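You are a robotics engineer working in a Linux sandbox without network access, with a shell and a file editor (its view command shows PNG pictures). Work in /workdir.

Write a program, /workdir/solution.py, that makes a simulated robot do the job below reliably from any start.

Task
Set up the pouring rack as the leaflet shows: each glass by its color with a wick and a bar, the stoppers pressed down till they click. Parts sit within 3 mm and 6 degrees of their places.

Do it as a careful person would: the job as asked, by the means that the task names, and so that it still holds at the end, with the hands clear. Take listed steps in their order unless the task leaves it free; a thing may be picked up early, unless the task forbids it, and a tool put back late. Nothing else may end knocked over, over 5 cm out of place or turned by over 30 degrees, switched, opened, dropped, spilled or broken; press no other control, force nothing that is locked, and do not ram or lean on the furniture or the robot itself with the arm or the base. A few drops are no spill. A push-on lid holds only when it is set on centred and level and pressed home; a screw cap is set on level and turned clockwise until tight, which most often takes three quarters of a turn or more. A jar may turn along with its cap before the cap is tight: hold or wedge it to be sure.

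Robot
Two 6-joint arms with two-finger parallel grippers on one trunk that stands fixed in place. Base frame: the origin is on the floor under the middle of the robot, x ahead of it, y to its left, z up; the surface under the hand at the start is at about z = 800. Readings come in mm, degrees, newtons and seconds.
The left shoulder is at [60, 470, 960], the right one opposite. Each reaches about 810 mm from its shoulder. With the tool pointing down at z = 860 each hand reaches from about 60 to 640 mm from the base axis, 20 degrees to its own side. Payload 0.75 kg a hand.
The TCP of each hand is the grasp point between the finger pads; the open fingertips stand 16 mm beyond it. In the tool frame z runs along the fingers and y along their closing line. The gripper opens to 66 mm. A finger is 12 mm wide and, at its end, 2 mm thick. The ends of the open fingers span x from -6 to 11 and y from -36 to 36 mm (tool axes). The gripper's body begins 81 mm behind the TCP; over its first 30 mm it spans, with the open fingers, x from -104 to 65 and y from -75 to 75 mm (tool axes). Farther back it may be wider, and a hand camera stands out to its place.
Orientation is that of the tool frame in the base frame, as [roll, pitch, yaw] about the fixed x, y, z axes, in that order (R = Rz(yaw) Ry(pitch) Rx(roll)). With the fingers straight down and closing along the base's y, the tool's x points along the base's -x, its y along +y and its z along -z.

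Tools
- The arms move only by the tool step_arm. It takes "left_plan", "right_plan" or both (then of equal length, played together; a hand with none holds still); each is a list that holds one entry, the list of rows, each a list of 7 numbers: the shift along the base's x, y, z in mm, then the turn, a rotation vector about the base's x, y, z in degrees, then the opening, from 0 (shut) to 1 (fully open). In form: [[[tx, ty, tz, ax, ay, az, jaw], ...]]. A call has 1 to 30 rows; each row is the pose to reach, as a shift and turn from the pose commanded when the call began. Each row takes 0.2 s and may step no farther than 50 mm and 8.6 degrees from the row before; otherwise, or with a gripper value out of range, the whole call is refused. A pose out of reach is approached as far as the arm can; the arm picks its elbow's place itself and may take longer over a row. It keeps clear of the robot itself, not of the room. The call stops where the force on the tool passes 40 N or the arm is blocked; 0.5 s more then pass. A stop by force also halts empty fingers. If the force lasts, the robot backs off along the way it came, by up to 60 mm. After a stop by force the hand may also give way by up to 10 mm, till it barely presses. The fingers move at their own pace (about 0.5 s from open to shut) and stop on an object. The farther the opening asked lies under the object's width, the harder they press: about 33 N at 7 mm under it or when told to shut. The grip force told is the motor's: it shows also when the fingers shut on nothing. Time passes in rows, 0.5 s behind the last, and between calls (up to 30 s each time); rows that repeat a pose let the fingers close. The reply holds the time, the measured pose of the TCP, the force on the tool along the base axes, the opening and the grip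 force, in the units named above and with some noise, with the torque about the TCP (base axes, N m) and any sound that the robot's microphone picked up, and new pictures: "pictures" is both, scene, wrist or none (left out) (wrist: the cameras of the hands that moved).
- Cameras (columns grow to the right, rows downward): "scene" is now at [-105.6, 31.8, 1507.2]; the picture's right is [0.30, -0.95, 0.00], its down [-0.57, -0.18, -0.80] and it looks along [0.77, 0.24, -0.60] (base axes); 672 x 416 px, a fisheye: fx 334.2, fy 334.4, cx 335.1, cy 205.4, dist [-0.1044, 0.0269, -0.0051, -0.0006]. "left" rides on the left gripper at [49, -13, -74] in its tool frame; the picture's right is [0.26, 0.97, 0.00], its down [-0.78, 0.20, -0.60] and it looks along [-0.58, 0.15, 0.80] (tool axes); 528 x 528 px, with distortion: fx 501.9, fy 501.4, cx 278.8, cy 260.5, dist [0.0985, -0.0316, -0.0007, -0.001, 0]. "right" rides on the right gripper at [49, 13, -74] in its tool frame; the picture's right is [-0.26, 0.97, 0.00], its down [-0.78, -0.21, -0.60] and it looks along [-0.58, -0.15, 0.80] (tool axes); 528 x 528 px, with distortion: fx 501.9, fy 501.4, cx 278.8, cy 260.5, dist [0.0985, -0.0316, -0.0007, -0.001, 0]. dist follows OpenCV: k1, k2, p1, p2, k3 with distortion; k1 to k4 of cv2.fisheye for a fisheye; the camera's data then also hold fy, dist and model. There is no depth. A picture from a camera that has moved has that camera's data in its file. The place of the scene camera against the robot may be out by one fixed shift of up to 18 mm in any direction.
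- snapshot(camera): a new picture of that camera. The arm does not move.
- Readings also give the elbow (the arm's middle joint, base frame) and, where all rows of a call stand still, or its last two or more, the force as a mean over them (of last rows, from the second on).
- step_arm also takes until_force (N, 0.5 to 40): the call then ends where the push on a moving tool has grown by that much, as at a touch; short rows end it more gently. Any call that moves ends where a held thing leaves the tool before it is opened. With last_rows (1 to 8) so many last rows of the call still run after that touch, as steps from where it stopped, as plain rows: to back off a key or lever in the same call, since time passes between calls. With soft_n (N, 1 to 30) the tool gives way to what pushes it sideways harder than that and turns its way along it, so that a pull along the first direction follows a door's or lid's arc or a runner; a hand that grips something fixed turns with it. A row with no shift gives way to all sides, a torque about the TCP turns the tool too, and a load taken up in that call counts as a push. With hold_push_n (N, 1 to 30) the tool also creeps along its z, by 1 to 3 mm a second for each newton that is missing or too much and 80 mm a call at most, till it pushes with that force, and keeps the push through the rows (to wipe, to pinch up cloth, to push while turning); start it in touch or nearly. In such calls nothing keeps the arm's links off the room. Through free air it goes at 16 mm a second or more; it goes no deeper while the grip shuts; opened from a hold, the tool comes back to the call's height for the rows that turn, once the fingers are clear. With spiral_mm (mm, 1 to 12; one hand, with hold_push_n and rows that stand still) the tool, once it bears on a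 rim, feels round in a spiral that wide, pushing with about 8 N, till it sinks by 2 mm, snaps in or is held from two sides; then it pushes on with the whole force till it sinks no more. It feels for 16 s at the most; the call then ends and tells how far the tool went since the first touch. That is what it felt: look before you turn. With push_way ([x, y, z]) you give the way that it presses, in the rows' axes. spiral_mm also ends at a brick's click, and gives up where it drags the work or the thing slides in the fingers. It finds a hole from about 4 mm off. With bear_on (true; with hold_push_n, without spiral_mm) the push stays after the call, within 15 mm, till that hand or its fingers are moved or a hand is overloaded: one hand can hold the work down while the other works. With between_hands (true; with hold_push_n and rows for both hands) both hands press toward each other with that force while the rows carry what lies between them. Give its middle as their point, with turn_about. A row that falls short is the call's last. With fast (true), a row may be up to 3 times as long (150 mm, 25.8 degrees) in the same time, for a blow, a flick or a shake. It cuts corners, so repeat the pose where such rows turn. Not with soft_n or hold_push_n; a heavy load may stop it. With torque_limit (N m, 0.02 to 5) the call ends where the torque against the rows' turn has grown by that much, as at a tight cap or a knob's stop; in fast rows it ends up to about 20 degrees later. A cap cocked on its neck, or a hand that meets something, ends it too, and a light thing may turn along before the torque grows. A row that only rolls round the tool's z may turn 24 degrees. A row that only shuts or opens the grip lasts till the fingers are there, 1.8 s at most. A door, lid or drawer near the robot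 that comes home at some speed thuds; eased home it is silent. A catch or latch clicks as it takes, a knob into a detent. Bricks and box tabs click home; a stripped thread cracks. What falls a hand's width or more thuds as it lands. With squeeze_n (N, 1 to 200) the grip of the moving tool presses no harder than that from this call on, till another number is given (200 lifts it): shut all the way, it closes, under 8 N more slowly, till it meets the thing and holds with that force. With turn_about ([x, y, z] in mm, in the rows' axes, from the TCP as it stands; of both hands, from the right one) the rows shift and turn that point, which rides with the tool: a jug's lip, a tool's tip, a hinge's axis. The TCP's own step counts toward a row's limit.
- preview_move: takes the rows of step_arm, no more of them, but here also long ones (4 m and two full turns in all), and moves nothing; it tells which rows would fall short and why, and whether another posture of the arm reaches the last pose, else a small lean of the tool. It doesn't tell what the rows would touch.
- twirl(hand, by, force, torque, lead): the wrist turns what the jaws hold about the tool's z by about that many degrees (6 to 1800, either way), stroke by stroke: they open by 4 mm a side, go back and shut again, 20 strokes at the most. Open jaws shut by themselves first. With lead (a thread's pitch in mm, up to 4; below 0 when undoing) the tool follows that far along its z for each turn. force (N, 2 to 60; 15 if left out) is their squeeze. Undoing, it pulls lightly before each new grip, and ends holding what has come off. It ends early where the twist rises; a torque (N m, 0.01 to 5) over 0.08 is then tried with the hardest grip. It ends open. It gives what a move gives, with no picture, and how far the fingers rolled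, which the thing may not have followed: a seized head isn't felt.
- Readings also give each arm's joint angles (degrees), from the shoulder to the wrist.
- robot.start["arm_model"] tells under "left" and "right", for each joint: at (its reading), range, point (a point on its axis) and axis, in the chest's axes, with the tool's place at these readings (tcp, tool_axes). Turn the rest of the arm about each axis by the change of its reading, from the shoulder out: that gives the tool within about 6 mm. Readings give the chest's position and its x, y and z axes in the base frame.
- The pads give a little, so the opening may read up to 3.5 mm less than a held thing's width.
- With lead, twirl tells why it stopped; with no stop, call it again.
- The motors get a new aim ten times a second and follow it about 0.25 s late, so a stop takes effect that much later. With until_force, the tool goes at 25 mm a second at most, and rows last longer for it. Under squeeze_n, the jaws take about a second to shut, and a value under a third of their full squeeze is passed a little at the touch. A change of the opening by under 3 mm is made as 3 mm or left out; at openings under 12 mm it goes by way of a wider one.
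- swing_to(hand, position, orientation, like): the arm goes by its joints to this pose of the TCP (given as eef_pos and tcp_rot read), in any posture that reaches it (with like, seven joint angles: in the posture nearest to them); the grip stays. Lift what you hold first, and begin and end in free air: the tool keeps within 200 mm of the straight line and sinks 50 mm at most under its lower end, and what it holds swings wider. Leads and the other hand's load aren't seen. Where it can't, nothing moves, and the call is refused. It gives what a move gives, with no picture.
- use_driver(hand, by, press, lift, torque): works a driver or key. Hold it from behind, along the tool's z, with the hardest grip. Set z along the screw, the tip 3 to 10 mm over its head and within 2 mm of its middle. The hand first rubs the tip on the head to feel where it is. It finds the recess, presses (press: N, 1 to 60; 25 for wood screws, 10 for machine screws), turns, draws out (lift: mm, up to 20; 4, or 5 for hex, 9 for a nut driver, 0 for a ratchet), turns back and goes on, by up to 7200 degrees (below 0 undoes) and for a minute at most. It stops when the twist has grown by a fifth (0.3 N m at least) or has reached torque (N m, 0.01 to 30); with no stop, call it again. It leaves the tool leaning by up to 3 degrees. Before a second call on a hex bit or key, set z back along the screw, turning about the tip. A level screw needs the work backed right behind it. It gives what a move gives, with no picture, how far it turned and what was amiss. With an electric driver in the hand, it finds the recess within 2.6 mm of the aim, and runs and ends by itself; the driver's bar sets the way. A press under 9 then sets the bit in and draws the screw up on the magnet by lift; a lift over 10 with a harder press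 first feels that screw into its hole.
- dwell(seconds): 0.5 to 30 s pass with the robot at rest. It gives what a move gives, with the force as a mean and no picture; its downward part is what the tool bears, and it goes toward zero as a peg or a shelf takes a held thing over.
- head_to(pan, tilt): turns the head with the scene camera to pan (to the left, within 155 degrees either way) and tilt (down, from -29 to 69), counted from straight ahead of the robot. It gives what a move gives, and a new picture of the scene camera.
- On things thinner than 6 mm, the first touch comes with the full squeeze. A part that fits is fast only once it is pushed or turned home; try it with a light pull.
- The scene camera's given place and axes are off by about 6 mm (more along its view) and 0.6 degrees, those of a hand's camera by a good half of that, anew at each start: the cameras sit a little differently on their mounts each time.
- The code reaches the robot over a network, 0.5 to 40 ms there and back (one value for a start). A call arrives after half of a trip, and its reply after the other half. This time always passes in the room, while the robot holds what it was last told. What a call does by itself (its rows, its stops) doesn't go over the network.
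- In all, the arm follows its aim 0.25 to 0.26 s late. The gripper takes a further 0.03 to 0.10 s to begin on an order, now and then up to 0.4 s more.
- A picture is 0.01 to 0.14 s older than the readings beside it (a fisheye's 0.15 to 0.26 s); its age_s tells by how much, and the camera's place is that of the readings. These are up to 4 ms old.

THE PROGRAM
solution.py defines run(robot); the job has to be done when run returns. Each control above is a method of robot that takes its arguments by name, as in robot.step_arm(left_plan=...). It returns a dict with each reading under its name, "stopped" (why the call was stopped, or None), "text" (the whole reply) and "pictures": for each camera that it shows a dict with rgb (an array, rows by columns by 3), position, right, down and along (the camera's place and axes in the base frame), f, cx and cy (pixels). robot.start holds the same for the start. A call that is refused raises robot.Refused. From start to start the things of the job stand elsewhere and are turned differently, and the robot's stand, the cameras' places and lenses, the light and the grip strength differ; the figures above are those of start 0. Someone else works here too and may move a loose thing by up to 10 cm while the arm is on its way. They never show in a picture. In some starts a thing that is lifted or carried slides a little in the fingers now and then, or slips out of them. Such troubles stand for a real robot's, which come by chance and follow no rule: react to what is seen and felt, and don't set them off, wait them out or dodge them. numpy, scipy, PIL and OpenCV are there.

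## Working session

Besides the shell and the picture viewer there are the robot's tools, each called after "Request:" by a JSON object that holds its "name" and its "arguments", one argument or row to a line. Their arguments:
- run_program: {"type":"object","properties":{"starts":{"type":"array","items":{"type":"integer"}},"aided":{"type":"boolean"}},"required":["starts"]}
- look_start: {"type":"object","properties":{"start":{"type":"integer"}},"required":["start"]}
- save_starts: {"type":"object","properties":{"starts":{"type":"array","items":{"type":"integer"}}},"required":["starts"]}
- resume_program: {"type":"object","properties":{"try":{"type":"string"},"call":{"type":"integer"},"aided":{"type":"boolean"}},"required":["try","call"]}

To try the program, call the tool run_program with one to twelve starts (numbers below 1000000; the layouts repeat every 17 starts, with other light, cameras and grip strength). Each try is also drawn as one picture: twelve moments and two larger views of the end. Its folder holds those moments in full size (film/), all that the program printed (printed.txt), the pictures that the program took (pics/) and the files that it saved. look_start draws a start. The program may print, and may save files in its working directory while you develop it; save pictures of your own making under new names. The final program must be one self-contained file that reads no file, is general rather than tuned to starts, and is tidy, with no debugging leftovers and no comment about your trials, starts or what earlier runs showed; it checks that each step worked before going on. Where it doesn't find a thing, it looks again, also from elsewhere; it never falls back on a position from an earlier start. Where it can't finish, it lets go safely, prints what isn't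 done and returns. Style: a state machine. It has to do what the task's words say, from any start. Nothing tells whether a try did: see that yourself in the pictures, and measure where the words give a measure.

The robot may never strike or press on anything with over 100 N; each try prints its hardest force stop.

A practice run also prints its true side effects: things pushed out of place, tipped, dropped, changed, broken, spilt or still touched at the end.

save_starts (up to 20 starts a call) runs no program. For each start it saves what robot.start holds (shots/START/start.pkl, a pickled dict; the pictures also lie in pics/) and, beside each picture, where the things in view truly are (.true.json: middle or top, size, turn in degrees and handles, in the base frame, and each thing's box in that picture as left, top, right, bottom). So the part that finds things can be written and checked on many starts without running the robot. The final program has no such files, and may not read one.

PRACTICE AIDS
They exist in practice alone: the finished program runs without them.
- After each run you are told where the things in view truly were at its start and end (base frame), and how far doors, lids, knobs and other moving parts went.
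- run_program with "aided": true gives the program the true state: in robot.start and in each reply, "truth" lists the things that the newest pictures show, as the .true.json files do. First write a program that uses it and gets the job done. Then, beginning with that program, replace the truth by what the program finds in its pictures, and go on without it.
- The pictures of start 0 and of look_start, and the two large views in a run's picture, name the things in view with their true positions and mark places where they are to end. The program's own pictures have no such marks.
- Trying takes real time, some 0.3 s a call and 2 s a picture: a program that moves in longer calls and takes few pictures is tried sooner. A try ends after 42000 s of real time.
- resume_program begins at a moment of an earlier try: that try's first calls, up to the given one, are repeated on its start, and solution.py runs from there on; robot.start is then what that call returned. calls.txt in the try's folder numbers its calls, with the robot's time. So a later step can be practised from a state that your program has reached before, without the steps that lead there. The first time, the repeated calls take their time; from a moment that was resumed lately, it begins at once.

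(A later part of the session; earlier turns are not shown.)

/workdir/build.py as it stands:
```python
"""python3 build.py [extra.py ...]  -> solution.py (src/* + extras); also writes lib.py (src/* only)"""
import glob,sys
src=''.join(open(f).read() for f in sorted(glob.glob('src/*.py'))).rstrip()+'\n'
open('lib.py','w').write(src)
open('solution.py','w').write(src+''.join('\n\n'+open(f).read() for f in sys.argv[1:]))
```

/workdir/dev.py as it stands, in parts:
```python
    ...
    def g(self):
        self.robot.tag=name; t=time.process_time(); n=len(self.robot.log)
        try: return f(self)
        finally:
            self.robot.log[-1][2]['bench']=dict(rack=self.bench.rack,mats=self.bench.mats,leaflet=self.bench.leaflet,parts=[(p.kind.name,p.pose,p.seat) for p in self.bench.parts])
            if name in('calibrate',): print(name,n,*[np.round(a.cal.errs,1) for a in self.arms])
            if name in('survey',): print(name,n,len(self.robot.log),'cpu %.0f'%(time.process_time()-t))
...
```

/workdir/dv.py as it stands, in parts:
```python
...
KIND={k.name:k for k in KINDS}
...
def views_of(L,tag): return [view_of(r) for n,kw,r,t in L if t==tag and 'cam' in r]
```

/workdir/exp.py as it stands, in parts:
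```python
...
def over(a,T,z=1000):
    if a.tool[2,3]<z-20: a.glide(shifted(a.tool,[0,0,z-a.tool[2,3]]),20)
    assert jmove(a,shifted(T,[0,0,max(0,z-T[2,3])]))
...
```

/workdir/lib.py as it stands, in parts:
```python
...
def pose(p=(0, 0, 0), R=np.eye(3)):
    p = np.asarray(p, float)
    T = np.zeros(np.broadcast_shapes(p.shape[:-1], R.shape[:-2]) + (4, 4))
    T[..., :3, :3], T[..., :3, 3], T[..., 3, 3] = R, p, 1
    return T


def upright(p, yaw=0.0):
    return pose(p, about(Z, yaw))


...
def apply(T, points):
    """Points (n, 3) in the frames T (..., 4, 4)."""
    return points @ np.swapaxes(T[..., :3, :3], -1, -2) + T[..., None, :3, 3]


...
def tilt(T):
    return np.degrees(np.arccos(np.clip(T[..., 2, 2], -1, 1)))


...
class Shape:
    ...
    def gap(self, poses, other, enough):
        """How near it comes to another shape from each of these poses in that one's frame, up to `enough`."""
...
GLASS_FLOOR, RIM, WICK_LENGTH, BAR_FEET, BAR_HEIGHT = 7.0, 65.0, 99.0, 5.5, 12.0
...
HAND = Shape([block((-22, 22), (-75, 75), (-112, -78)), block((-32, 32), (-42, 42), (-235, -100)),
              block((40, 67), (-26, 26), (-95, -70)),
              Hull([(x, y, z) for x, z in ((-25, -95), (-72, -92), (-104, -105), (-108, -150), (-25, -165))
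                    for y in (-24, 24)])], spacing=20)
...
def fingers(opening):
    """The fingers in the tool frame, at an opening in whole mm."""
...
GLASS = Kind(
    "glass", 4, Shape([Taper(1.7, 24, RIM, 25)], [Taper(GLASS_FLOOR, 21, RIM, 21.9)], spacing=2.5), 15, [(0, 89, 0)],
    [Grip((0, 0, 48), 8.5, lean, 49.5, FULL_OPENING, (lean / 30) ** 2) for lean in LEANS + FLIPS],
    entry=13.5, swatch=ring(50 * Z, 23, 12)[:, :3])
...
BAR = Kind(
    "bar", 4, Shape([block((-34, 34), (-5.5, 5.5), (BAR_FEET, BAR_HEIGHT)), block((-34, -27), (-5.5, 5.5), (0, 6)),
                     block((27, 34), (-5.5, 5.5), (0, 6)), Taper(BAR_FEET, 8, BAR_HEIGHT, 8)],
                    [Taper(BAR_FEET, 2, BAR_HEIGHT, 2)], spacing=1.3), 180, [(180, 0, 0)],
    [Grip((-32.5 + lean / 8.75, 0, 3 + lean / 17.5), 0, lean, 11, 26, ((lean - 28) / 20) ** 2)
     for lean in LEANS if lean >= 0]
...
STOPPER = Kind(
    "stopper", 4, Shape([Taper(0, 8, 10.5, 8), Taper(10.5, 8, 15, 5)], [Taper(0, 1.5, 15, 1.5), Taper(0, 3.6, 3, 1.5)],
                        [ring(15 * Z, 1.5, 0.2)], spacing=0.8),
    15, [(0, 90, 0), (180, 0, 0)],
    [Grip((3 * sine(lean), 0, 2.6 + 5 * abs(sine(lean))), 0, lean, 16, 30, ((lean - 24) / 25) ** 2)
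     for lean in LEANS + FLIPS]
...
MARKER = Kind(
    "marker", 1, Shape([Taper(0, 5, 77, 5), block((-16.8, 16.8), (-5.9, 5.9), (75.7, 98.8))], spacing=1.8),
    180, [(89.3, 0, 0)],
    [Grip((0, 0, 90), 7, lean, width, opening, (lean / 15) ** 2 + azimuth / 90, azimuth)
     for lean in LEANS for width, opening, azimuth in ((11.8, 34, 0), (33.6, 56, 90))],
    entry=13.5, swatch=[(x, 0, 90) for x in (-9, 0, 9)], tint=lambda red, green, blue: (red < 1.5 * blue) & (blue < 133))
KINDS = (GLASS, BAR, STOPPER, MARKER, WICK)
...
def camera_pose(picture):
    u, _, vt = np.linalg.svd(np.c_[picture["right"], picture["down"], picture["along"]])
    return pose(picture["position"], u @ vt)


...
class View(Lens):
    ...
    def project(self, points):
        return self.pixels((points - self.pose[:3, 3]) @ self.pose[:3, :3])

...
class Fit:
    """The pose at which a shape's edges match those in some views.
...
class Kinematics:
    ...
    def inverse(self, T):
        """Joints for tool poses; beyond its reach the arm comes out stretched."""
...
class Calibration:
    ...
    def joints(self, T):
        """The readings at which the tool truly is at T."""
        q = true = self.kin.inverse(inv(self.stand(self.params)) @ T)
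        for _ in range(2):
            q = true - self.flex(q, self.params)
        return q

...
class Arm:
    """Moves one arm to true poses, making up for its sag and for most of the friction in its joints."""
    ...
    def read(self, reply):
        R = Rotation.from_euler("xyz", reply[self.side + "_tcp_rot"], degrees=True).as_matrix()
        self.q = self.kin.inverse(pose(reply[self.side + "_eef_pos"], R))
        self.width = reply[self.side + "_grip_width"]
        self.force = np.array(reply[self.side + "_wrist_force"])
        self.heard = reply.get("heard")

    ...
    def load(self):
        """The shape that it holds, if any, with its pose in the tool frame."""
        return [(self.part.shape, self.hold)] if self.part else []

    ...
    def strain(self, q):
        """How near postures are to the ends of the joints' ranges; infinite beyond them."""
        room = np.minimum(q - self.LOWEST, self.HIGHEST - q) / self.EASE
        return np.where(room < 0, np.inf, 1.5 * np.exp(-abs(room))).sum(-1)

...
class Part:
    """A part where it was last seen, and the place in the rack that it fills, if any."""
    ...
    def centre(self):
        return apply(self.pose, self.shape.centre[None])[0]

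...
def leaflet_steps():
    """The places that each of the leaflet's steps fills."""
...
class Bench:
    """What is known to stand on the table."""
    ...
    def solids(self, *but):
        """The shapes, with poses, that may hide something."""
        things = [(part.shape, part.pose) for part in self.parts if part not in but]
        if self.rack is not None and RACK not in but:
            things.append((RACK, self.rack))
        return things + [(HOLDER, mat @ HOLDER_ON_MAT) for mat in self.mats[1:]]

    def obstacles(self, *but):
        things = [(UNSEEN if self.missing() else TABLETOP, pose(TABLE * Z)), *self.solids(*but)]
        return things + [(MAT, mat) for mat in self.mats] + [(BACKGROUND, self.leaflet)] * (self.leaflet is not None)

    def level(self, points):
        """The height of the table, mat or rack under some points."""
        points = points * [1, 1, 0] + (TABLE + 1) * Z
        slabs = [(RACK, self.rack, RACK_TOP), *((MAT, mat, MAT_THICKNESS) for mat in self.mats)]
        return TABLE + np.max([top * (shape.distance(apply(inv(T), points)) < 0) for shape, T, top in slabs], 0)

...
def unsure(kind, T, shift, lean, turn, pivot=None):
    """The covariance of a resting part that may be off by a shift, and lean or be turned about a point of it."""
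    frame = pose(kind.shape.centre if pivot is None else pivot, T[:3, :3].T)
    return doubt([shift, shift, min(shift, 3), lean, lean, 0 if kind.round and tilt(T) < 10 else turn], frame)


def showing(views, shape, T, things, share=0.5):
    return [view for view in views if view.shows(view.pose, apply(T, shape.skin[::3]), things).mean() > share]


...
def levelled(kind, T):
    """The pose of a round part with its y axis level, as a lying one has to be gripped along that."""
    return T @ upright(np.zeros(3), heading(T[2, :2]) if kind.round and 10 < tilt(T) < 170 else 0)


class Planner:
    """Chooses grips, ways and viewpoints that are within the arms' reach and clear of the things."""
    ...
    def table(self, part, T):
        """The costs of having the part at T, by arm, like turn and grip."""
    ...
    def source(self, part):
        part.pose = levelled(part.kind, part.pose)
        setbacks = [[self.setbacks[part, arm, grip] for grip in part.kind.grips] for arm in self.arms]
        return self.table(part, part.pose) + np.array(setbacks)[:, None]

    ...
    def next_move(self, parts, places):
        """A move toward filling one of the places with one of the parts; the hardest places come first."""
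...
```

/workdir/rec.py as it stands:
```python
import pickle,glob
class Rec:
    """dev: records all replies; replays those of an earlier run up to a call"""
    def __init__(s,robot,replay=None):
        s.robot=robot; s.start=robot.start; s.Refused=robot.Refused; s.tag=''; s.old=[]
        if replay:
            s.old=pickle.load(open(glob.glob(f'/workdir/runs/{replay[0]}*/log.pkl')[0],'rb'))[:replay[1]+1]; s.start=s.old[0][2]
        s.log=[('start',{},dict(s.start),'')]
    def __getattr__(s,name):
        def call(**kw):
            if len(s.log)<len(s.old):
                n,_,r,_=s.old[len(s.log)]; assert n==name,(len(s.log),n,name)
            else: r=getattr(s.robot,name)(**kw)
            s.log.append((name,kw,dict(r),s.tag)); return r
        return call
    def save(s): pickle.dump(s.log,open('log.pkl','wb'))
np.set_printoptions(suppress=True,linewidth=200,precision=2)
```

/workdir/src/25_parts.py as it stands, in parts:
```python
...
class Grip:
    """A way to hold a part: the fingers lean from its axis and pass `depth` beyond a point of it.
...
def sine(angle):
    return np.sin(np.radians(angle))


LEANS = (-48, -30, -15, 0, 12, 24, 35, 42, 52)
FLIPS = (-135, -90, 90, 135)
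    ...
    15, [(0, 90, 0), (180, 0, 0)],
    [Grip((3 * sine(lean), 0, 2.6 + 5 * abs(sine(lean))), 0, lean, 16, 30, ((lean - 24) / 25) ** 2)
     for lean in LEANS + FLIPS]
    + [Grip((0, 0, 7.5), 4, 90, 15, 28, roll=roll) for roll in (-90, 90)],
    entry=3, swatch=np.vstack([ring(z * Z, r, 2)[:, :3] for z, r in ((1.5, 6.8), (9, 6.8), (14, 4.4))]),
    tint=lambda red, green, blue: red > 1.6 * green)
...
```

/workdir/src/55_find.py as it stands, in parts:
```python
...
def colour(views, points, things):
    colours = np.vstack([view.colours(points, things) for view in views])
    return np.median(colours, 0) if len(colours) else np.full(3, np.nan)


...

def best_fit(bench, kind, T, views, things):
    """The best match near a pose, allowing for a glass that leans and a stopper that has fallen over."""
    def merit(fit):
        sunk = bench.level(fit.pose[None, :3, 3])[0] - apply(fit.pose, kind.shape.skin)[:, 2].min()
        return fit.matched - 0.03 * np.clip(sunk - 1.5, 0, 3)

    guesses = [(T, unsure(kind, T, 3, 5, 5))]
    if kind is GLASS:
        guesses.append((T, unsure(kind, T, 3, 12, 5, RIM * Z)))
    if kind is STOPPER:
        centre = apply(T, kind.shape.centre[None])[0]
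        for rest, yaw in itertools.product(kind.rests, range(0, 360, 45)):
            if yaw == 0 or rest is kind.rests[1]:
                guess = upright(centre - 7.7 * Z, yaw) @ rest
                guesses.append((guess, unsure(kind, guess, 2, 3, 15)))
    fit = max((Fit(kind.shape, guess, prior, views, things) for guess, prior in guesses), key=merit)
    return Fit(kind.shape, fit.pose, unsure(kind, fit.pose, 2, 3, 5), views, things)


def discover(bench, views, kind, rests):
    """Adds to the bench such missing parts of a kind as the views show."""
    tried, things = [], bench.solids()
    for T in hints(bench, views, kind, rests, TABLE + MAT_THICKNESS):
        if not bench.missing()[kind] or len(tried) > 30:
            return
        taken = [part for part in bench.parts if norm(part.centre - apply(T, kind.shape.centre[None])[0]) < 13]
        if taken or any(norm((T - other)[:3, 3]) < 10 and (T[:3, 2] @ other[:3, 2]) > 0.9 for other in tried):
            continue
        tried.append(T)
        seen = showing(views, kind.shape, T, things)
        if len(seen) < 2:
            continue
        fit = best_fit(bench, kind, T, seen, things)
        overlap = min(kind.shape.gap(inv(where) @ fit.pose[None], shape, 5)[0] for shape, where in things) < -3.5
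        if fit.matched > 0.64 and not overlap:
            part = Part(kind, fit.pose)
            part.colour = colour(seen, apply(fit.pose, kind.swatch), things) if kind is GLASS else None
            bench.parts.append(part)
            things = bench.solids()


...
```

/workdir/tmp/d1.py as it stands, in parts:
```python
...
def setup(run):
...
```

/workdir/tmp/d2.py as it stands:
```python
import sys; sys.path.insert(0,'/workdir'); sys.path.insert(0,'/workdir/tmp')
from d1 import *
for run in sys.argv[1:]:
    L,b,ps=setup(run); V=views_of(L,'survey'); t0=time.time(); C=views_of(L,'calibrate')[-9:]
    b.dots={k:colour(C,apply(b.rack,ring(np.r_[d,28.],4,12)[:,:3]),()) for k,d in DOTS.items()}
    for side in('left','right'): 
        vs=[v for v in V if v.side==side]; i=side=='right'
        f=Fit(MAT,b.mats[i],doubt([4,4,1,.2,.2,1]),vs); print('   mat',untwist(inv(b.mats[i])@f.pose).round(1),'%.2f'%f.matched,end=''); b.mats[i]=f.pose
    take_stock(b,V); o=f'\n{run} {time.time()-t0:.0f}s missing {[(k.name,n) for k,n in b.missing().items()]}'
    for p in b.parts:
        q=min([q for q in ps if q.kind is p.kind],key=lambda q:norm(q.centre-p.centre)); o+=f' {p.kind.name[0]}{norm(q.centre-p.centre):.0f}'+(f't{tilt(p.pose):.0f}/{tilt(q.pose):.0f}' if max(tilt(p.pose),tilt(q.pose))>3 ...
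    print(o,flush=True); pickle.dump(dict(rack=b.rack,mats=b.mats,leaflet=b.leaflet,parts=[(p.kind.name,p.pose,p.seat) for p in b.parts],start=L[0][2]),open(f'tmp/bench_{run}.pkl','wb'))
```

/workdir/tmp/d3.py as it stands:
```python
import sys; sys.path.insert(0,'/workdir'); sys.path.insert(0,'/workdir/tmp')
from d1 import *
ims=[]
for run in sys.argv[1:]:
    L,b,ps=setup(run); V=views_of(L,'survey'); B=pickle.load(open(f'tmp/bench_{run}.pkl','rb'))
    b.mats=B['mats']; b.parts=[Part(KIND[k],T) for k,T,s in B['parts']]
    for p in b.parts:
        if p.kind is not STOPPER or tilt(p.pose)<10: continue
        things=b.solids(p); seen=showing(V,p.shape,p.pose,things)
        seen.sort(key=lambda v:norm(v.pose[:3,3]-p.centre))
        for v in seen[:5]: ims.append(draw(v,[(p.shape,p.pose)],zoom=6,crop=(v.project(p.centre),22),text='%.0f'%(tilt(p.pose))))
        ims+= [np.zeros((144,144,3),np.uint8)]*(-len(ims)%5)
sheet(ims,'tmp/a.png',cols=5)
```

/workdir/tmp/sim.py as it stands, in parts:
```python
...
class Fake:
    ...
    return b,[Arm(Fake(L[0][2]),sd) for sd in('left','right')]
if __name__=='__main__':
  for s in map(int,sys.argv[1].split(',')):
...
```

View /workdir/tmp/a.png

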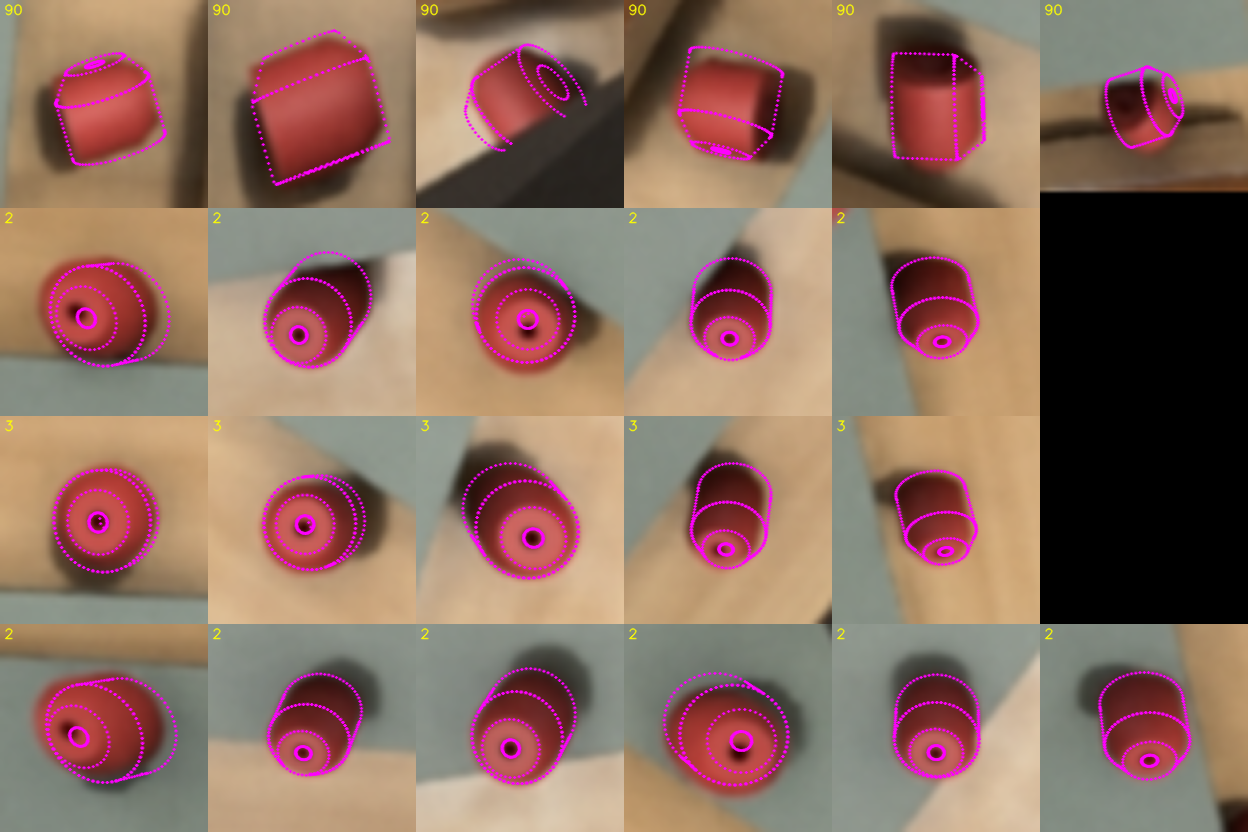

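```bash
cd /workdir && export OMP_NUM_THREADS=1 OPENBLAS_NUM_THREADS=1 && cat > tmp/d6.py <<'E'
import sys; sys.path.insert(0,'/workdir'); sys.path.insert(0,'/workdir/tmp')
from d1 import *
from sim import Fake
for run in sys.argv[1:]:
    L,b,ps=setup(run); V=views_of(L,'survey'); B=pickle.load(open(f'tmp/bench_{run}.pkl','rb'))
    b.mats=B['mats']; b.parts=[Part(KIND[k],T) for k,T,s in B['parts']]
    arms={s:Arm(Fake(L[0][2]),s) for s in('left','right')}
    qof=lambda v: arms[v.side].kin.inverse(camera_pose(v.r['pictures'][v.side])@inv(arms[v.side].cal.nominal_mount))
    C=np.array([qof(v) for v in views_of(L,'calibrate') if v.side=='right']); print(run,'cal range',C.min(0).round(),C.max(0).round())
    for v in V:
        if v.side!='right': continue
        offs=[]
        for p in b.parts:
            if p.kind in(STOPPER,BAR) and tilt(p.pose)<10 and showing([v],p.shape,p.pose,b.solids(p),.9):
                f=Fit(p.shape,p.pose,unsure(p.kind,p.pose,3,.1,.1),[v],b.solids(p)); c=apply(f.pose,p.shape.centre[None])[0]
                if f.matched>.6: offs.append((v.project(c)-v.project(p.centre))*norm(p.centre-v.pose[:3,3])/500)
        print('  ',qof(v).round(),len(offs),np.median(offs,0).round(1) if offs else '')
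E
python3 tmp/d6.py 016_start21 016_start9 016_start13
```

```text
016_start21 cal range [  15.  -11.   15.  -36.   27. -167.] [ 65.  56. 120.  47. 113. 165.]
   [ 29.   2.  89.   9. 107.  19.] 5 [-0.4 -0.2]
   [ 28.  22.  71.   8. 106.  17.] 1 [-0.1 -0.1]
   [  6.  27.  57.  39.  91. 102.] 3 [-0.2 -0.4]
   [-18.  18.  67.  15.  80. 150.] 3 [-0.1 -0.3]
   [-25.  -8. 106.  22.  52. 152.] 3 [-0.   0.3]
   [  1. -30. 125.  30.  61. 134.] 3 [-0.2  2. ]
   [ 27.  -3. 101. -31.  83. -85.] 5 [0.1 0.1]
   [ -23.   -1.   93.   -2.   72. -153.] 3 [-0.2  0.3]
   [ -45.    3.   97.    5.   80. -131.] 6 [-0.3 -0.1]
016_start9 cal range [  22.   -5.   40.  -38.   31. -138.] [ 69.  43. 113.  42. 110. 160.]
   [ 36.   6.  83.   9. 108.  25.] 5 [ 0.1 -0.2]
   [  7.  13.  82.   2.  83. -51.] 1 [ 0.2 -0.1]
   [ 34.   0.  96. -33.  88. -80.] 7 [-0.  0.]
   [  10.  -18.  115.  -32.   73. -101.] 2 [-0.1 -0.2]
   [  32.    5.   93.   -8.   66. -142.] 3 [0.1 0. ]
   [ 13.  29.  55.  36.  88. 106.] 5 [-0.1  0. ]
   [-12.  14.  72.  10.  78. 155.] 2 [-0.1 -0. ]
   [ 16.  -5. 107.   2.  78. 139.] 1 [-0.2  0.3]
016_start13 cal range [  34.   -5.   20.  -41.   26. -173.] [ 80.  49. 113.  38. 117. 162.]
   [ -6. -21. 112. -12. 102. -41.] 2 [-0.1  0. ]
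   [   6.    1.   90.  -18.   85. -101.] 4 [-0.1 -0.1]
   [ 27.  17.  78. -19.  83. -95.] 3 [ 0.1 -0. ]
   [  45.    7.   91.  -14.   67. -135.] 1 [ 0.2 -0.1]
   [ 47.   1.  95. -34.  93. -77.] 6 [-0.1 -0.2]
   [  39.   25.   55.   -8.   81. -160.] 2 [0.  0.1]
   [ -11.  -30.  118.  -17.   82. -118.] 3 [-0.3  0.1]
   [ 48.   6.  84.   9. 104.  31.] 5 [ 0.2 -0.1]
   [  2.   4.  90.  30. 100.  60.] 3 [-0.1 -0.3]
   [ -3.   2.  89.   5.  70. 157.] 3 [ 0. -0.]
```

```bash
cd /workdir && export OMP_NUM_THREADS=1 OPENBLAS_NUM_THREADS=1 && python3 - <<'E'
s=open('src/55_find.py').read()
old=s[s.index('def best_fit'):s.index('def discover')]
new='''def merit(bench, kind, fit, things):
    """How well a fit shows such a part. A stopper has to be red all over, too, and not sunk in what it rests on."""
    if kind is not STOPPER or not fit.count:
        return fit.matched
    colours = np.vstack([view.colours(apply(fit.pose, kind.swatch), things) for view in fit.views])
    sunk = bench.level(fit.pose[None, :3, 3])[0] - apply(fit.pose, kind.shape.skin)[:, 2].min()
    return fit.matched + kind.tint(*colours.T).sum() / (len(colours) + 1) - 0.8 - 0.03 * np.clip(sunk - 1.5, 0, 3)


def best_fit(bench, kind, T, views, things):
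    """The best match near a pose and its merit, allowing for a glass that leans and a stopper that has fallen over."""
    guesses = [(T, unsure(kind, T, 3, 5, 5))]
    if kind is GLASS:
        guesses.append((T, unsure(kind, T, 3, 12, 5, RIM * Z)))
    if kind is STOPPER:
        centre = apply(T, kind.shape.centre[None])[0]
        for rest, yaw in itertools.product(kind.rests, range(0, 360, 45)):
            if yaw == 0 or rest is kind.rests[1]:
                guess = upright(centre - 7.7 * Z, yaw) @ rest
                guesses.append((guess, unsure(kind, guess, 3, 3, 15)))
    fits = [Fit(kind.shape, guess, prior, views, things) for guess, prior in guesses]
    best = max(fits, key=lambda fit: merit(bench, kind, fit, things)).pose
    fit = Fit(kind.shape, best, unsure(kind, best, 1.5, 3, 5), views, things)
    return fit.pose, merit(bench, kind, fit, things)


'''
s=s.replace(old,new)
s=s.replace('''        fit = best_fit(bench, kind, T, seen, things)
        overlap = min(kind.shape.gap(inv(where) @ fit.pose[None], shape, 5)[0] for shape, where in things) < -3.5
        if fit.matched > 0.64 and not overlap:
            part = Part(kind, fit.pose)
            part.colour = colour(seen, apply(fit.pose, kind.swatch), things) if kind is GLASS else None
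''','''        T, sure = best_fit(bench, kind, T, seen, things)
        overlap = min(kind.shape.gap(inv(where) @ T[None], shape, 5)[0] for shape, where in things) < -3.5
        if sure > 0.64 and not overlap:
            part = Part(kind, T)
            part.colour = colour(seen, apply(T, kind.swatch), things) if kind is GLASS else None
''')
open('src/55_find.py','w').write(s)
E
python3 build.py rec.py dev.py; (python3 tmp/d2.py 015_start7 016_start6 016_start8 > tmp/o1.txt &  python3 tmp/d2.py 016_start13 016_start15 016_start9 016_start21 > tmp/o2.txt; wait); grep -h missing tmp/o1.txt tmp/o2.txt;  python3 tmp/d3.py 015_start7 016_start6 016_start13 016_start15 016_start21; python3 -c "
import cv2; i=cv2.imread('tmp/a.png'); cv2.imwrite('tmp/a.png',cv2.resize(i,None,fx=.6,fy=.6,interpolation=cv2.INTER_AREA))"
```

```text
015_start7 13s missing [] g1 g1 g1 g1 b2t3/0 b2 b2t5/0 b3t8/0 s2 s2 s2 s2t87/90 m2 w2 w2 w2 w1
016_start6 15s missing [] g2 g1 g2 g2 b2 b3 b4t6/0 b2 s2 s3 s4 s2t89/90 m3 w2 w3 w4 w0
016_start8 16s missing [] g1 g1 g1 g1t20/20 b2 b2 b2 b1t5/0 s2 s1 s1 s3 m2 w2 w2 w2 w2
016_start13 14s missing [] g2 g3 g2 g4t15/16 b2 b2 b3 b2 s1 s3 s2 s3t88/90 m4 w2 w2 w3 w3
016_start15 14s missing [] g0 g0 g1 g0 b1 b1 b1 b3t11/0 s0 s1 s1 s1t89/90 m0 w2 w1 w1 w2
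016_start9 14s missing [] g1 g2 g1 g1 b2 b1 b1t4/0 b2 s1 s2 s1 s3 m1 w1 w1 w2 w2
016_start21 16s missing [] g1 g1 g1 g1 b1 b1 b1 b4t8/0 s1 s2 s2 s1t89/90 m2 w1 w2 w2 w1
```

View /workdir/tmp/a.png

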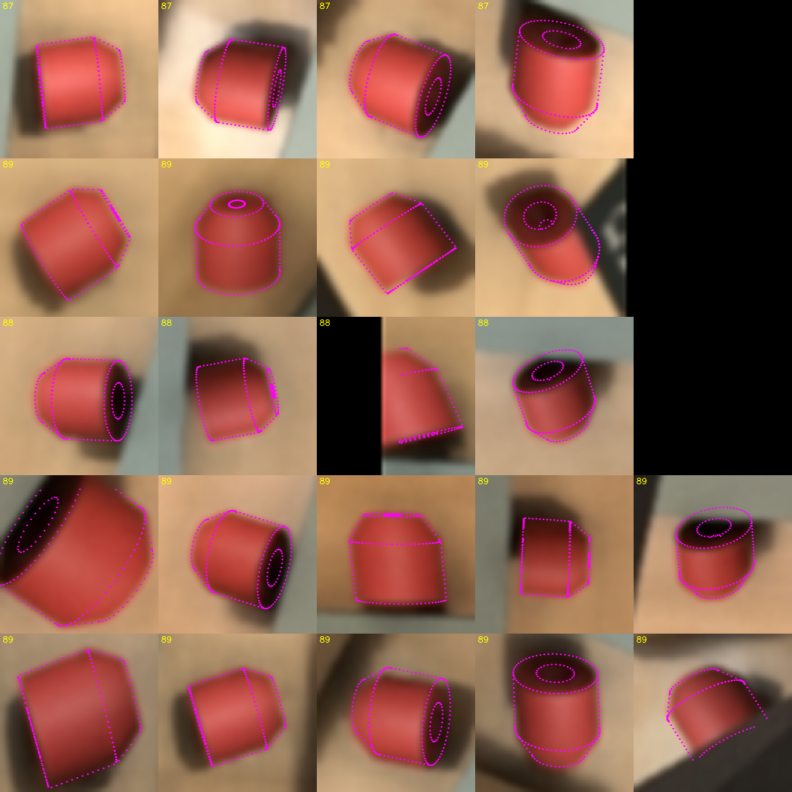

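```bash
cd /workdir && export OMP_NUM_THREADS=1 OPENBLAS_NUM_THREADS=1 && cat > tmp/sim2.py <<'E'
"""offline planner test from found benches"""
import sys; sys.path.insert(0,'/workdir'); sys.path.insert(0,'/workdir/tmp')
from dv import *
from sim import Fake
def bench_from(run):
    B=pickle.load(open(f'tmp/bench_{run}.pkl','rb')); b=Bench(); b.rack,b.mats,b.leaflet=B['rack'],B['mats'],B['leaflet']
    for k,T,s in B['parts']: p=Part(KIND[k],T); p.seat=s; b.parts.append(p)
    return b,[Arm(Fake(B['start']),sd) for sd in('left','right')]
def lean_of(g): return round(np.degrees(np.arctan2(g.pose[0,2],-g.pose[2,2])))
if __name__=='__main__':
  for run in sys.argv[1:]:
    b,arms=bench_from(run); P=Planner(b,arms); o=f'{run}: '; t0=time.time()
    for step in leaflet_steps():
        for _ in range(12):
            places=[p for p in step if not p.part]; parts=[p for p in b.parts if p.kind is step[0].kind and not p.place]
            if not places or not parts: break
            m=P.next_move(parts,places)
            if not m: o+=f' FAIL[{[(str(p),p.centre.round().tolist(),P.source(p).min().round(1)) for p in parts]}]'; break
            c=P.source(m.part)[arms.index(m.arm),:,m.part.kind.grips.index(m.grip)].min()
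            c2=P.table(m.part,m.to)[arms.index(m.arm),:,m.part.kind.grips.index(m.grip)].min()
            o+=f" {m.part.kind.name[0]}{m.arm.side[0].upper()}{lean_of(m.grip)}>{m.place.seat[:2] if m.place and m.place.seat else m.to[:2,3].round().astype(int).tolist()}({c:.0f},{c2:.0f})"
            m.part.pose=m.to
            if m.place: m.place.part=m.part; m.part.place=m.place
        o+=' |'
    print(o,'%.0fs'%(time.time()-t0),flush=True)
E
(python3 tmp/sim2.py 015_start7 016_start6 016_start8 > tmp/o1.txt &  python3 tmp/sim2.py 016_start13 016_start15 016_start9 016_start21 > tmp/o2.txt; wait); cat tmp/o1.txt tmp/o2.txt
```

```text
015_start7:  gL24>[420, 0](0,0) gL24>ye(0,1) gR35>pi(1,0) gL-30>[490, 0](0,1) gR12>pu(1,0) gR24>te(1,0) | wR24>pi(0,0) wL24>[330, 0](0,0) wL35>[380, 0](0,0) wR0>ye(0,0) wR12>te(0,0) wL-30>[330, 0](0,0) wR0>pu(0,0) | bR24>pi(1,1) bR24>te(1,1) bR12>ye(1,1) bR12>pu(1,1) | sR24>pu(1,1) sR24>te(1,1) sR12>ye(2,1) sR-90>[425, -385](2,1) sR42>pi(1,1) | mR0>[427, -139](0,0) | 30s
016_start6:  gL24>te(0,1) gL42>pu(1,1) gL12>pi(0,1) gL35>ye(0,1) | wL24>te(0,0) wL-30>[430, 90](0,0) wR-30>pu(1,0) wL12>pi(0,0) wL0>[340, 90](0,0) wR24>ye(0,0) | bR0>ye(1,1) bR24>pi(1,1) bR12>pu(1,1) bR0>[450, -290](1,1) bR24>te(1,1) | sR24>ye(1,1) sR24>pu(1,1) sR35>pi(1,1) sR42>te(3,1) | mR0>[422, -66](0,0) | 21s
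016_start8:  gL12>pi(0,1) gL-30>te(0,1) gL24>pu(0,1) gL0>ye(0,0) | wL12>pi(0,1) wR-30>te(1,0) wL0>ye(0,0) wL24>pu(0,0) | bR24>pi(1,1) bR12>te(1,1) bR12>pu(1,1) bR12>ye(1,1) | sR12>pu(1,1) sR24>ye(1,1) sR24>pi(1,1) sR24>te(1,1) | mR12>[399, -28](0,0) | 16s
016_start13:  gL12>pi(0,0) gL0>ye(0,0) gL24>te(0,1) gL12>pu(0,1) | wL0>pi(0,1) wL0>ye(0,0) wL24>te(0,1) wL12>pu(0,0) | bR12>pu(1,1) bR24>pi(1,1) bR24>ye(1,1) bR24>te(1,1) | sR12>te(1,1) sR24>ye(1,1) sR24>pi(1,1) FAIL[[('stopper', [255.0, -401.0, 807.0], np.float64(inf))]] | mR0>[346, -21](0,0) | 19s
016_start15:  gL24>pi(0,1) gL42>te(1,1) gL12>ye(0,0) gL24>pu(1,1) | wL24>pi(0,0) wL0>[350, 90](0,0) wR24>te(0,0) wL12>ye(0,0) wL24>pu(0,1) | bR0>pu(1,1) bR24>pi(2,2) bR12>ye(1,1) bR12>te(1,1) | sR12>pu(1,1) sR24>te(2,1) sR24>ye(1,1) sR42>pi(4,1) | mR12>[446, -30](0,1) | 16s
016_start9:  gL24>pi(0,1) gL0>[400, 130](0,0) gL12>ye(0,1) gL35>pu(0,1) gR35>te(1,0) | wR24>pi(1,0) wL24>[360, 40](0,0) wR12>te(0,0) wL12>ye(0,1) wL12>[360, 40](0,0) wR12>pu(0,0) | bR12>te(1,1) bR12>ye(2,1) bR24>pi(1,1) bR12>pu(2,1) | sR12>ye(1,1) sR24>te(1,1) sR12>pu(1,1) sR24>pi(2,1) | mR0>[421, -82](0,0) | 20s
016_start21:  gR-30>pi(1,0) gL-15>[430, 50](0,0) gL42>pu(1,1) gL24>ye(0,1) gR24>te(1,0) | wR-15>pi(0,0) wL12>[330, 30](0,0) wL24>ye(0,0) wR12>te(0,0) wL12>[330, 30](0,0) wR12>pu(0,0) | bR0>te(1,1) bR0>ye(1,1) bR0>pu(1,1) bR24>pi(1,1) | sR24>pi(1,1) sR12>te(1,1) sR12>ye(4,1) FAIL[[('stopper', [348.0, -235.0, 808.0], np.float64(inf))]] | mR0>[418, -122](0,0) | 28s
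```

```bash
cd /workdir && export OMP_NUM_THREADS=1 OPENBLAS_NUM_THREADS=1 && cat > tmp/d7.py <<'E'
import sys; sys.path.insert(0,'/workdir/tmp')
from sim2 import *
names={id(s):n for n,s in globals().items() if isinstance(s,Shape)}; names.update({id(k.shape):k.name for k in KINDS})
for run in sys.argv[1:]:
    b,arms=bench_from(run); P=Planner(b,arms); arm=arms[1]
    p=[p for p in b.parts if p.kind is STOPPER and tilt(p.pose)>45][0]; b.parts=[p]+[q for q in b.parts if q.kind is MARKER]
    p.pose=levelled(p.kind,p.pose); print(run,p.centre,'axis',p.pose[:3,2],'in mat',apply(inv(b.mats[1]),p.centre[None]),'in rack',apply(inv(b.rack),p.centre[None]))
    for g in STOPPER.grips:
        tools=p.pose@STOPPER.turns@g.pose
        for k in np.flatnonzero(tools[:,2,2]<-.45):
            T=tools[k]; q=arm.cal.joints(T); s=arm.strain(q)
            if not np.isfinite(s) or abs(T[2,1])>.3: continue
            gaps=[(round(float(sh.gap((inv(w)@T)[None],o,30)[0]),1),n,names[id(o)]) for n,sh in(('H',HAND),('f',fingers(g.opening))) for o,w in [(p.shape,p.pose),*b.obstacles(p)]]
            print('  ',lean_of(g),k,'down %.2f y %.2f'%(T[2,2],T[2,1]),'%.1f'%s,sorted(gaps)[:3])
E
python3 tmp/d7.py 016_start13 016_start21
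```

```text
016_start13 [ 255.04 -400.75  806.77] axis [-0.96 -0.27  0.03] in mat [[-113.73  -84.18    7.54]] in rack [[ -73.68 -383.81    6.77]]
   -135 1 down -0.66 y 0.26 0.2 [(-62.1, 'f', 'UNSEEN'), (-61.9, 'H', 'UNSEEN'), (-1.0, 'f', 'MAT')]
   -135 23 down -0.66 y -0.26 0.4 [(-62.1, 'f', 'UNSEEN'), (-61.9, 'H', 'UNSEEN'), (-3.0, 'f', 'MAT')]
   -90 1 down -0.97 y 0.26 0.4 [(-62.2, 'f', 'UNSEEN'), (-49.6, 'H', 'UNSEEN'), (1.7, 'f', 'MAT')]
   -90 23 down -0.97 y -0.26 0.4 [(-62.2, 'f', 'UNSEEN'), (-49.6, 'H', 'UNSEEN'), (-0.6, 'f', 'MAT')]
   90 11 down -0.97 y 0.26 0.4 [(-62.5, 'f', 'UNSEEN'), (-49.6, 'H', 'UNSEEN'), (-0.1, 'f', 'MAT')]
   90 12 down -1.00 y 0.00 0.4 [(-62.0, 'f', 'UNSEEN'), (-33.7, 'H', 'UNSEEN'), (0.8, 'f', 'MAT')]
   90 13 down -0.97 y -0.26 0.3 [(-62.5, 'f', 'UNSEEN'), (-49.6, 'H', 'UNSEEN'), (1.7, 'f', 'MAT')]
   135 11 down -0.66 y 0.26 0.0 [(-62.2, 'H', 'UNSEEN'), (-62.2, 'f', 'UNSEEN'), (-3.6, 'f', 'MAT')]
   135 12 down -0.69 y 0.00 0.0 [(-62.3, 'f', 'UNSEEN'), (-61.9, 'H', 'UNSEEN'), (-0.9, 'f', 'MAT')]
   135 13 down -0.66 y -0.26 0.0 [(-62.2, 'H', 'UNSEEN'), (-62.2, 'f', 'UNSEEN'), (-1.0, 'f', 'MAT')]
   90 8 down -0.50 y 0.03 0.5 [(-62.1, 'H', 'UNSEEN'), (-61.7, 'f', 'UNSEEN'), (-3.6, 'f', 'MAT')]
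   90 9 down -0.71 y 0.03 0.3 [(-62.3, 'f', 'UNSEEN'), (-61.9, 'H', 'UNSEEN'), (-2.5, 'f', 'MAT')]
   90 10 down -0.87 y 0.03 0.3 [(-62.4, 'H', 'UNSEEN'), (-61.8, 'f', 'UNSEEN'), (-2.9, 'f', 'MAT')]
   90 11 down -0.97 y 0.03 0.4 [(-62.1, 'f', 'UNSEEN'), (-55.9, 'H', 'UNSEEN'), (-3.1, 'f', 'MAT')]
   90 12 down -1.00 y 0.03 0.4 [(-62.4, 'f', 'UNSEEN'), (-36.5, 'H', 'UNSEEN'), (-3.1, 'f', 'MAT')]
   90 13 down -0.97 y 0.03 0.4 [(-62.5, 'f', 'UNSEEN'), (-38.8, 'H', 'UNSEEN'), (-3.8, 'f', 'MAT')]
   90 14 down -0.87 y 0.03 0.2 [(-62.5, 'f', 'UNSEEN'), (-60.8, 'H', 'UNSEEN'), (-3.2, 'f', 'MAT')]
   90 15 down -0.71 y 0.03 0.1 [(-62.5, 'f', 'UNSEEN'), (-62.3, 'H', 'UNSEEN'), (-2.5, 'f', 'MAT')]
   90 16 down -0.50 y 0.03 0.1 [(-62.4, 'H', 'UNSEEN'), (-62.4, 'f', 'UNSEEN'), (-3.9, 'f', 'MAT')]
   90 8 down -0.50 y -0.03 0.1 [(-62.4, 'H', 'UNSEEN'), (-62.4, 'f', 'UNSEEN'), (-3.9, 'f', 'MAT')]
   90 9 down -0.71 y -0.03 0.2 [(-62.5, 'f', 'UNSEEN'), (-62.3, 'H', 'UNSEEN'), (-2.5, 'f', 'MAT')]
   90 10 down -0.87 y -0.03 0.3 [(-62.5, 'f', 'UNSEEN'), (-60.8, 'H', 'UNSEEN'), (-2.9, 'f', 'MAT')]
   90 11 down -0.97 y -0.03 0.4 [(-62.5, 'f', 'UNSEEN'), (-38.8, 'H', 'UNSEEN'), (-3.1, 'f', 'MAT')]
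   90 12 down -1.00 y -0.03 0.4 [(-62.4, 'f', 'UNSEEN'), (-36.5, 'H', 'UNSEEN'), (-3.1, 'f', 'MAT')]
   90 13 down -0.97 y -0.03 0.4 [(-62.1, 'f', 'UNSEEN'), (-55.9, 'H', 'UNSEEN'), (-3.8, 'f', 'MAT')]
   90 14 down -0.87 y -0.03 0.2 [(-62.4, 'H', 'UNSEEN'), (-61.8, 'f', 'UNSEEN'), (-3.2, 'f', 'MAT')]
   90 15 down -0.71 y -0.03 0.2 [(-62.3, 'f', 'UNSEEN'), (-61.9, 'H', 'UNSEEN'), (-2.5, 'f', 'MAT')]
   90 16 down -0.50 y -0.03 0.4 [(-62.1, 'H', 'UNSEEN'), (-61.7, 'f', 'UNSEEN'), (-3.5, 'f', 'MAT')]
016_start21 [ 347.87 -234.81  808.23] axis [-0.34  0.94  0.01] in mat [[-69.4  177.24   8.42]] in rack [[ -69.42 -113.48    8.23]]
   -48 0 down -0.75 y 0.00 0.0 [(-62.2, 'f', 'UNSEEN'), (-61.4, 'H', 'UNSEEN'), (-5.6, 'f', 'RACK')]
   -48 1 down -0.73 y 0.26 0.0 [(-62.4, 'f', 'UNSEEN'), (-61.3, 'H', 'UNSEEN'), (-10.0, 'f', 'RACK')]
   -48 23 down -0.73 y -0.26 0.0 [(-62.4, 'f', 'UNSEEN'), (-61.3, 'H', 'UNSEEN'), (-3.7, 'f', 'RACK')]
   -30 0 down -0.51 y 0.00 0.0 [(-61.9, 'H', 'UNSEEN'), (-61.9, 'f', 'UNSEEN'), (-11.5, 'f', 'RACK')]
   -30 1 down -0.49 y 0.26 0.0 [(-62.4, 'H', 'UNSEEN'), (-62.0, 'f', 'UNSEEN'), (-10.8, 'H', 'RACK')]
   -30 23 down -0.49 y -0.26 0.0 [(-62.4, 'H', 'UNSEEN'), (-62.0, 'f', 'UNSEEN'), (-11.1, 'f', 'RACK')]
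   35 11 down -0.56 y 0.26 0.3 [(-62.5, 'H', 'UNSEEN'), (-62.1, 'f', 'UNSEEN'), (-12.0, 'H', 'RACK')]
   35 12 down -0.58 y 0.00 0.0 [(-62.0, 'f', 'UNSEEN'), (-60.2, 'H', 'UNSEEN'), (-10.9, 'f', 'RACK')]
   35 13 down -0.56 y -0.26 0.0 [(-62.5, 'H', 'UNSEEN'), (-62.1, 'f', 'UNSEEN'), (-13.1, 'H', 'RACK')]
   42 11 down -0.66 y 0.26 0.2 [(-62.3, 'f', 'UNSEEN'), (-61.3, 'H', 'UNSEEN'), (-6.6, 'f', 'RACK')]
   42 12 down -0.68 y 0.00 0.0 [(-62.2, 'H', 'UNSEEN'), (-62.1, 'f', 'UNSEEN'), (-10.2, 'f', 'RACK')]
   42 13 down -0.66 y -0.26 0.0 [(-62.3, 'f', 'UNSEEN'), (-61.3, 'H', 'UNSEEN'), (-13.5, 'H', 'RACK')]
   52 11 down -0.77 y 0.26 0.1 [(-62.4, 'f', 'UNSEEN'), (-61.4, 'H', 'UNSEEN'), (-3.7, 'f', 'RACK')]
   52 12 down -0.80 y 0.00 0.0 [(-61.0, 'f', 'UNSEEN'), (-58.9, 'H', 'UNSEEN'), (-5.1, 'f', 'RACK')]
   52 13 down -0.77 y -0.26 0.0 [(-62.4, 'f', 'UNSEEN'), (-61.4, 'H', 'UNSEEN'), (-9.5, 'f', 'RACK')]
   -135 0 down -0.70 y 0.00 0.0 [(-62.0, 'f', 'UNSEEN'), (-61.6, 'H', 'UNSEEN'), (0.2, 'f', 'MAT')]
   -135 1 down -0.67 y 0.26 0.0 [(-62.0, 'H', 'UNSEEN'), (-61.4, 'f', 'UNSEEN'), (1.0, 'f', 'MAT')]
   -135 23 down -0.67 y -0.26 0.2 [(-62.0, 'H', 'UNSEEN'), (-61.4, 'f', 'UNSEEN'), (-2.9, 'f', 'MAT')]
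   -90 0 down -1.00 y 0.00 0.0 [(-62.4, 'f', 'UNSEEN'), (-34.1, 'H', 'UNSEEN'), (1.0, 'f', 'RACK')]
   -90 1 down -0.97 y 0.26 0.0 [(-62.5, 'f', 'UNSEEN'), (-47.9, 'H', 'UNSEEN'), (-1.7, 'f', 'RACK')]
   -90 23 down -0.97 y -0.26 0.2 [(-62.5, 'f', 'UNSEEN'), (-47.9, 'H', 'UNSEEN'), (2.4, 'f', 'MAT')]
   90 11 down -0.97 y 0.26 0.2 [(-62.4, 'f', 'UNSEEN'), (-48.0, 'H', 'UNSEEN'), (2.9, 'f', 'RACK')]
   90 12 down -1.00 y 0.00 0.0 [(-62.0, 'f', 'UNSEEN'), (-32.8, 'H', 'UNSEEN'), (1.0, 'f', 'RACK')]
   90 13 down -0.97 y -0.26 0.0 [(-62.4, 'f', 'UNSEEN'), (-48.0, 'H', 'UNSEEN'), (-2.2, 'f', 'RACK')]
   135 11 down -0.67 y 0.26 0.1 [(-62.5, 'f', 'UNSEEN'), (-61.9, 'H', 'UNSEEN'), (-2.6, 'H', 'marker')]
   135 12 down -0.70 y 0.00 0.0 [(-61.9, 'f', 'UNSEEN'), (-61.8, 'H', 'UNSEEN'), (0.7, 'f', 'MAT')]
   135 13 down -0.67 y -0.26 0.0 [(-62.5, 'f', 'UNSEEN'), (-61.9, 'H', 'UNSEEN'), (2.7, 'f', 'MAT')]
   90 9 down -0.71 y 0.01 1.0 [(-62.5, 'f', 'UNSEEN'), (-62.2, 'H', 'UNSEEN'), (-1.7, 'f', 'MAT')]
   90 11 down -0.97 y 0.01 0.2 [(-62.1, 'f', 'UNSEEN'), (-54.2, 'H', 'UNSEEN'), (-2.6, 'f', 'RACK')]
   90 12 down -1.00 y 0.01 0.0 [(-62.3, 'f', 'UNSEEN'), (-34.6, 'H', 'UNSEEN'), (-4.5, 'f', 'RACK')]
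   90 13 down -0.97 y 0.01 0.0 [(-62.2, 'f', 'UNSEEN'), (-36.2, 'H', 'UNSEEN'), (-4.5, 'f', 'RACK')]
   90 14 down -0.87 y 0.01 0.0 [(-62.5, 'f', 'UNSEEN'), (-62.1, 'H', 'UNSEEN'), (-3.3, 'f', 'RACK')]
   90 15 down -0.71 y 0.01 0.1 [(-62.5, 'H', 'UNSEEN'), (-62.4, 'f', 'UNSEEN'), (-11.4, 'H', 'RACK')]
   90 16 down -0.50 y 0.01 1.3 [(-62.4, 'H', 'UNSEEN'), (-62.4, 'f', 'UNSEEN'), (-14.7, 'H', 'RACK')]
   90 8 down -0.50 y -0.01 1.5 [(-62.4, 'H', 'UNSEEN'), (-62.4, 'f', 'UNSEEN'), (-2.5, 'f', 'MAT')]
   90 9 down -0.71 y -0.01 1.0 [(-62.5, 'H', 'UNSEEN'), (-62.4, 'f', 'UNSEEN'), (-1.4, 'f', 'MAT')]
   90 11 down -0.97 y -0.01 0.2 [(-62.2, 'f', 'UNSEEN'), (-36.2, 'H', 'UNSEEN'), (-3.3, 'f', 'RACK')]
   90 12 down -1.00 y -0.01 0.2 [(-62.3, 'f', 'UNSEEN'), (-34.6, 'H', 'UNSEEN'), (-4.5, 'f', 'RACK')]
   90 13 down -0.97 y -0.01 0.5 [(-62.1, 'f', 'UNSEEN'), (-54.2, 'H', 'UNSEEN'), (-4.5, 'f', 'RACK')]
   90 14 down -0.87 y -0.01 0.7 [(-62.2, 'H', 'UNSEEN'), (-61.9, 'f', 'UNSEEN'), (-3.3, 'f', 'RACK')]
   90 15 down -0.71 y -0.01 0.9 [(-62.5, 'f', 'UNSEEN'), (-62.2, 'H', 'UNSEEN'), (-6.0, 'f', 'RACK')]
   90 16 down -0.50 y -0.01 1.9 [(-62.4, 'f', 'UNSEEN'), (-61.9, 'H', 'UNSEEN'), (-12.8, 'f', 'RACK')]
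```

```bash
cd /workdir && export OMP_NUM_THREADS=1 OPENBLAS_NUM_THREADS=1 && python3 - <<'E'
s=open('src/25_parts.py').read()
old=s[s.index('    [Grip((3 * sine(lean), 0, 2.6'):s.index('    entry=3, swatch')]
new='''    [Grip((3 * sine(lean), 0, 2.6 + 5 * abs(sine(lean))), 0, lean, 16, 30, ((lean - 24) / 25) ** 2) for lean in LEANS]
    + [Grip((3 * sine(lean), 0, height), 0, lean, 16, 24) for lean in FLIPS for height in (4, 7.6, 10)]
    + [Grip((0, 0, 7.5), 3, 90, 15, 24, roll=roll) for roll in (-90, 90)],
'''
s=s.replace(old,new)
open('src/25_parts.py','w').write(s)
E
python3 build.py rec.py dev.py
(python3 tmp/sim2.py 015_start7 016_start21 > tmp/o1.txt &  python3 tmp/sim2.py 016_start13 016_start15 > tmp/o2.txt; wait); cat tmp/o1.txt tmp/o2.txt | cut -d'|' -f4-
```

```text
 sR24>pu(1,1) sR24>te(1,1) sR12>ye(2,1) sR-90>[470, -398](3,1) sR42>pi(1,1) | mR0>[427, -139](0,0) | 29s
 sR24>pi(1,1) sR12>pu(1,1) sR-90>[495, -385](3,1) sR42>te(1,1) sR12>ye(4,1) | mR0>[418, -122](0,0) | 26s
 sR12>pu(1,1) sR24>te(1,1) sR24>pi(1,1) sR90>[385, -285](2,1) sR42>ye(1,1) | mR0>[346, -21](0,0) | 20s
 sR12>pu(1,1) sR24>te(2,1) sR24>ye(1,1) sR42>pi(4,1) | mR12>[446, -30](0,1) | 14s
```

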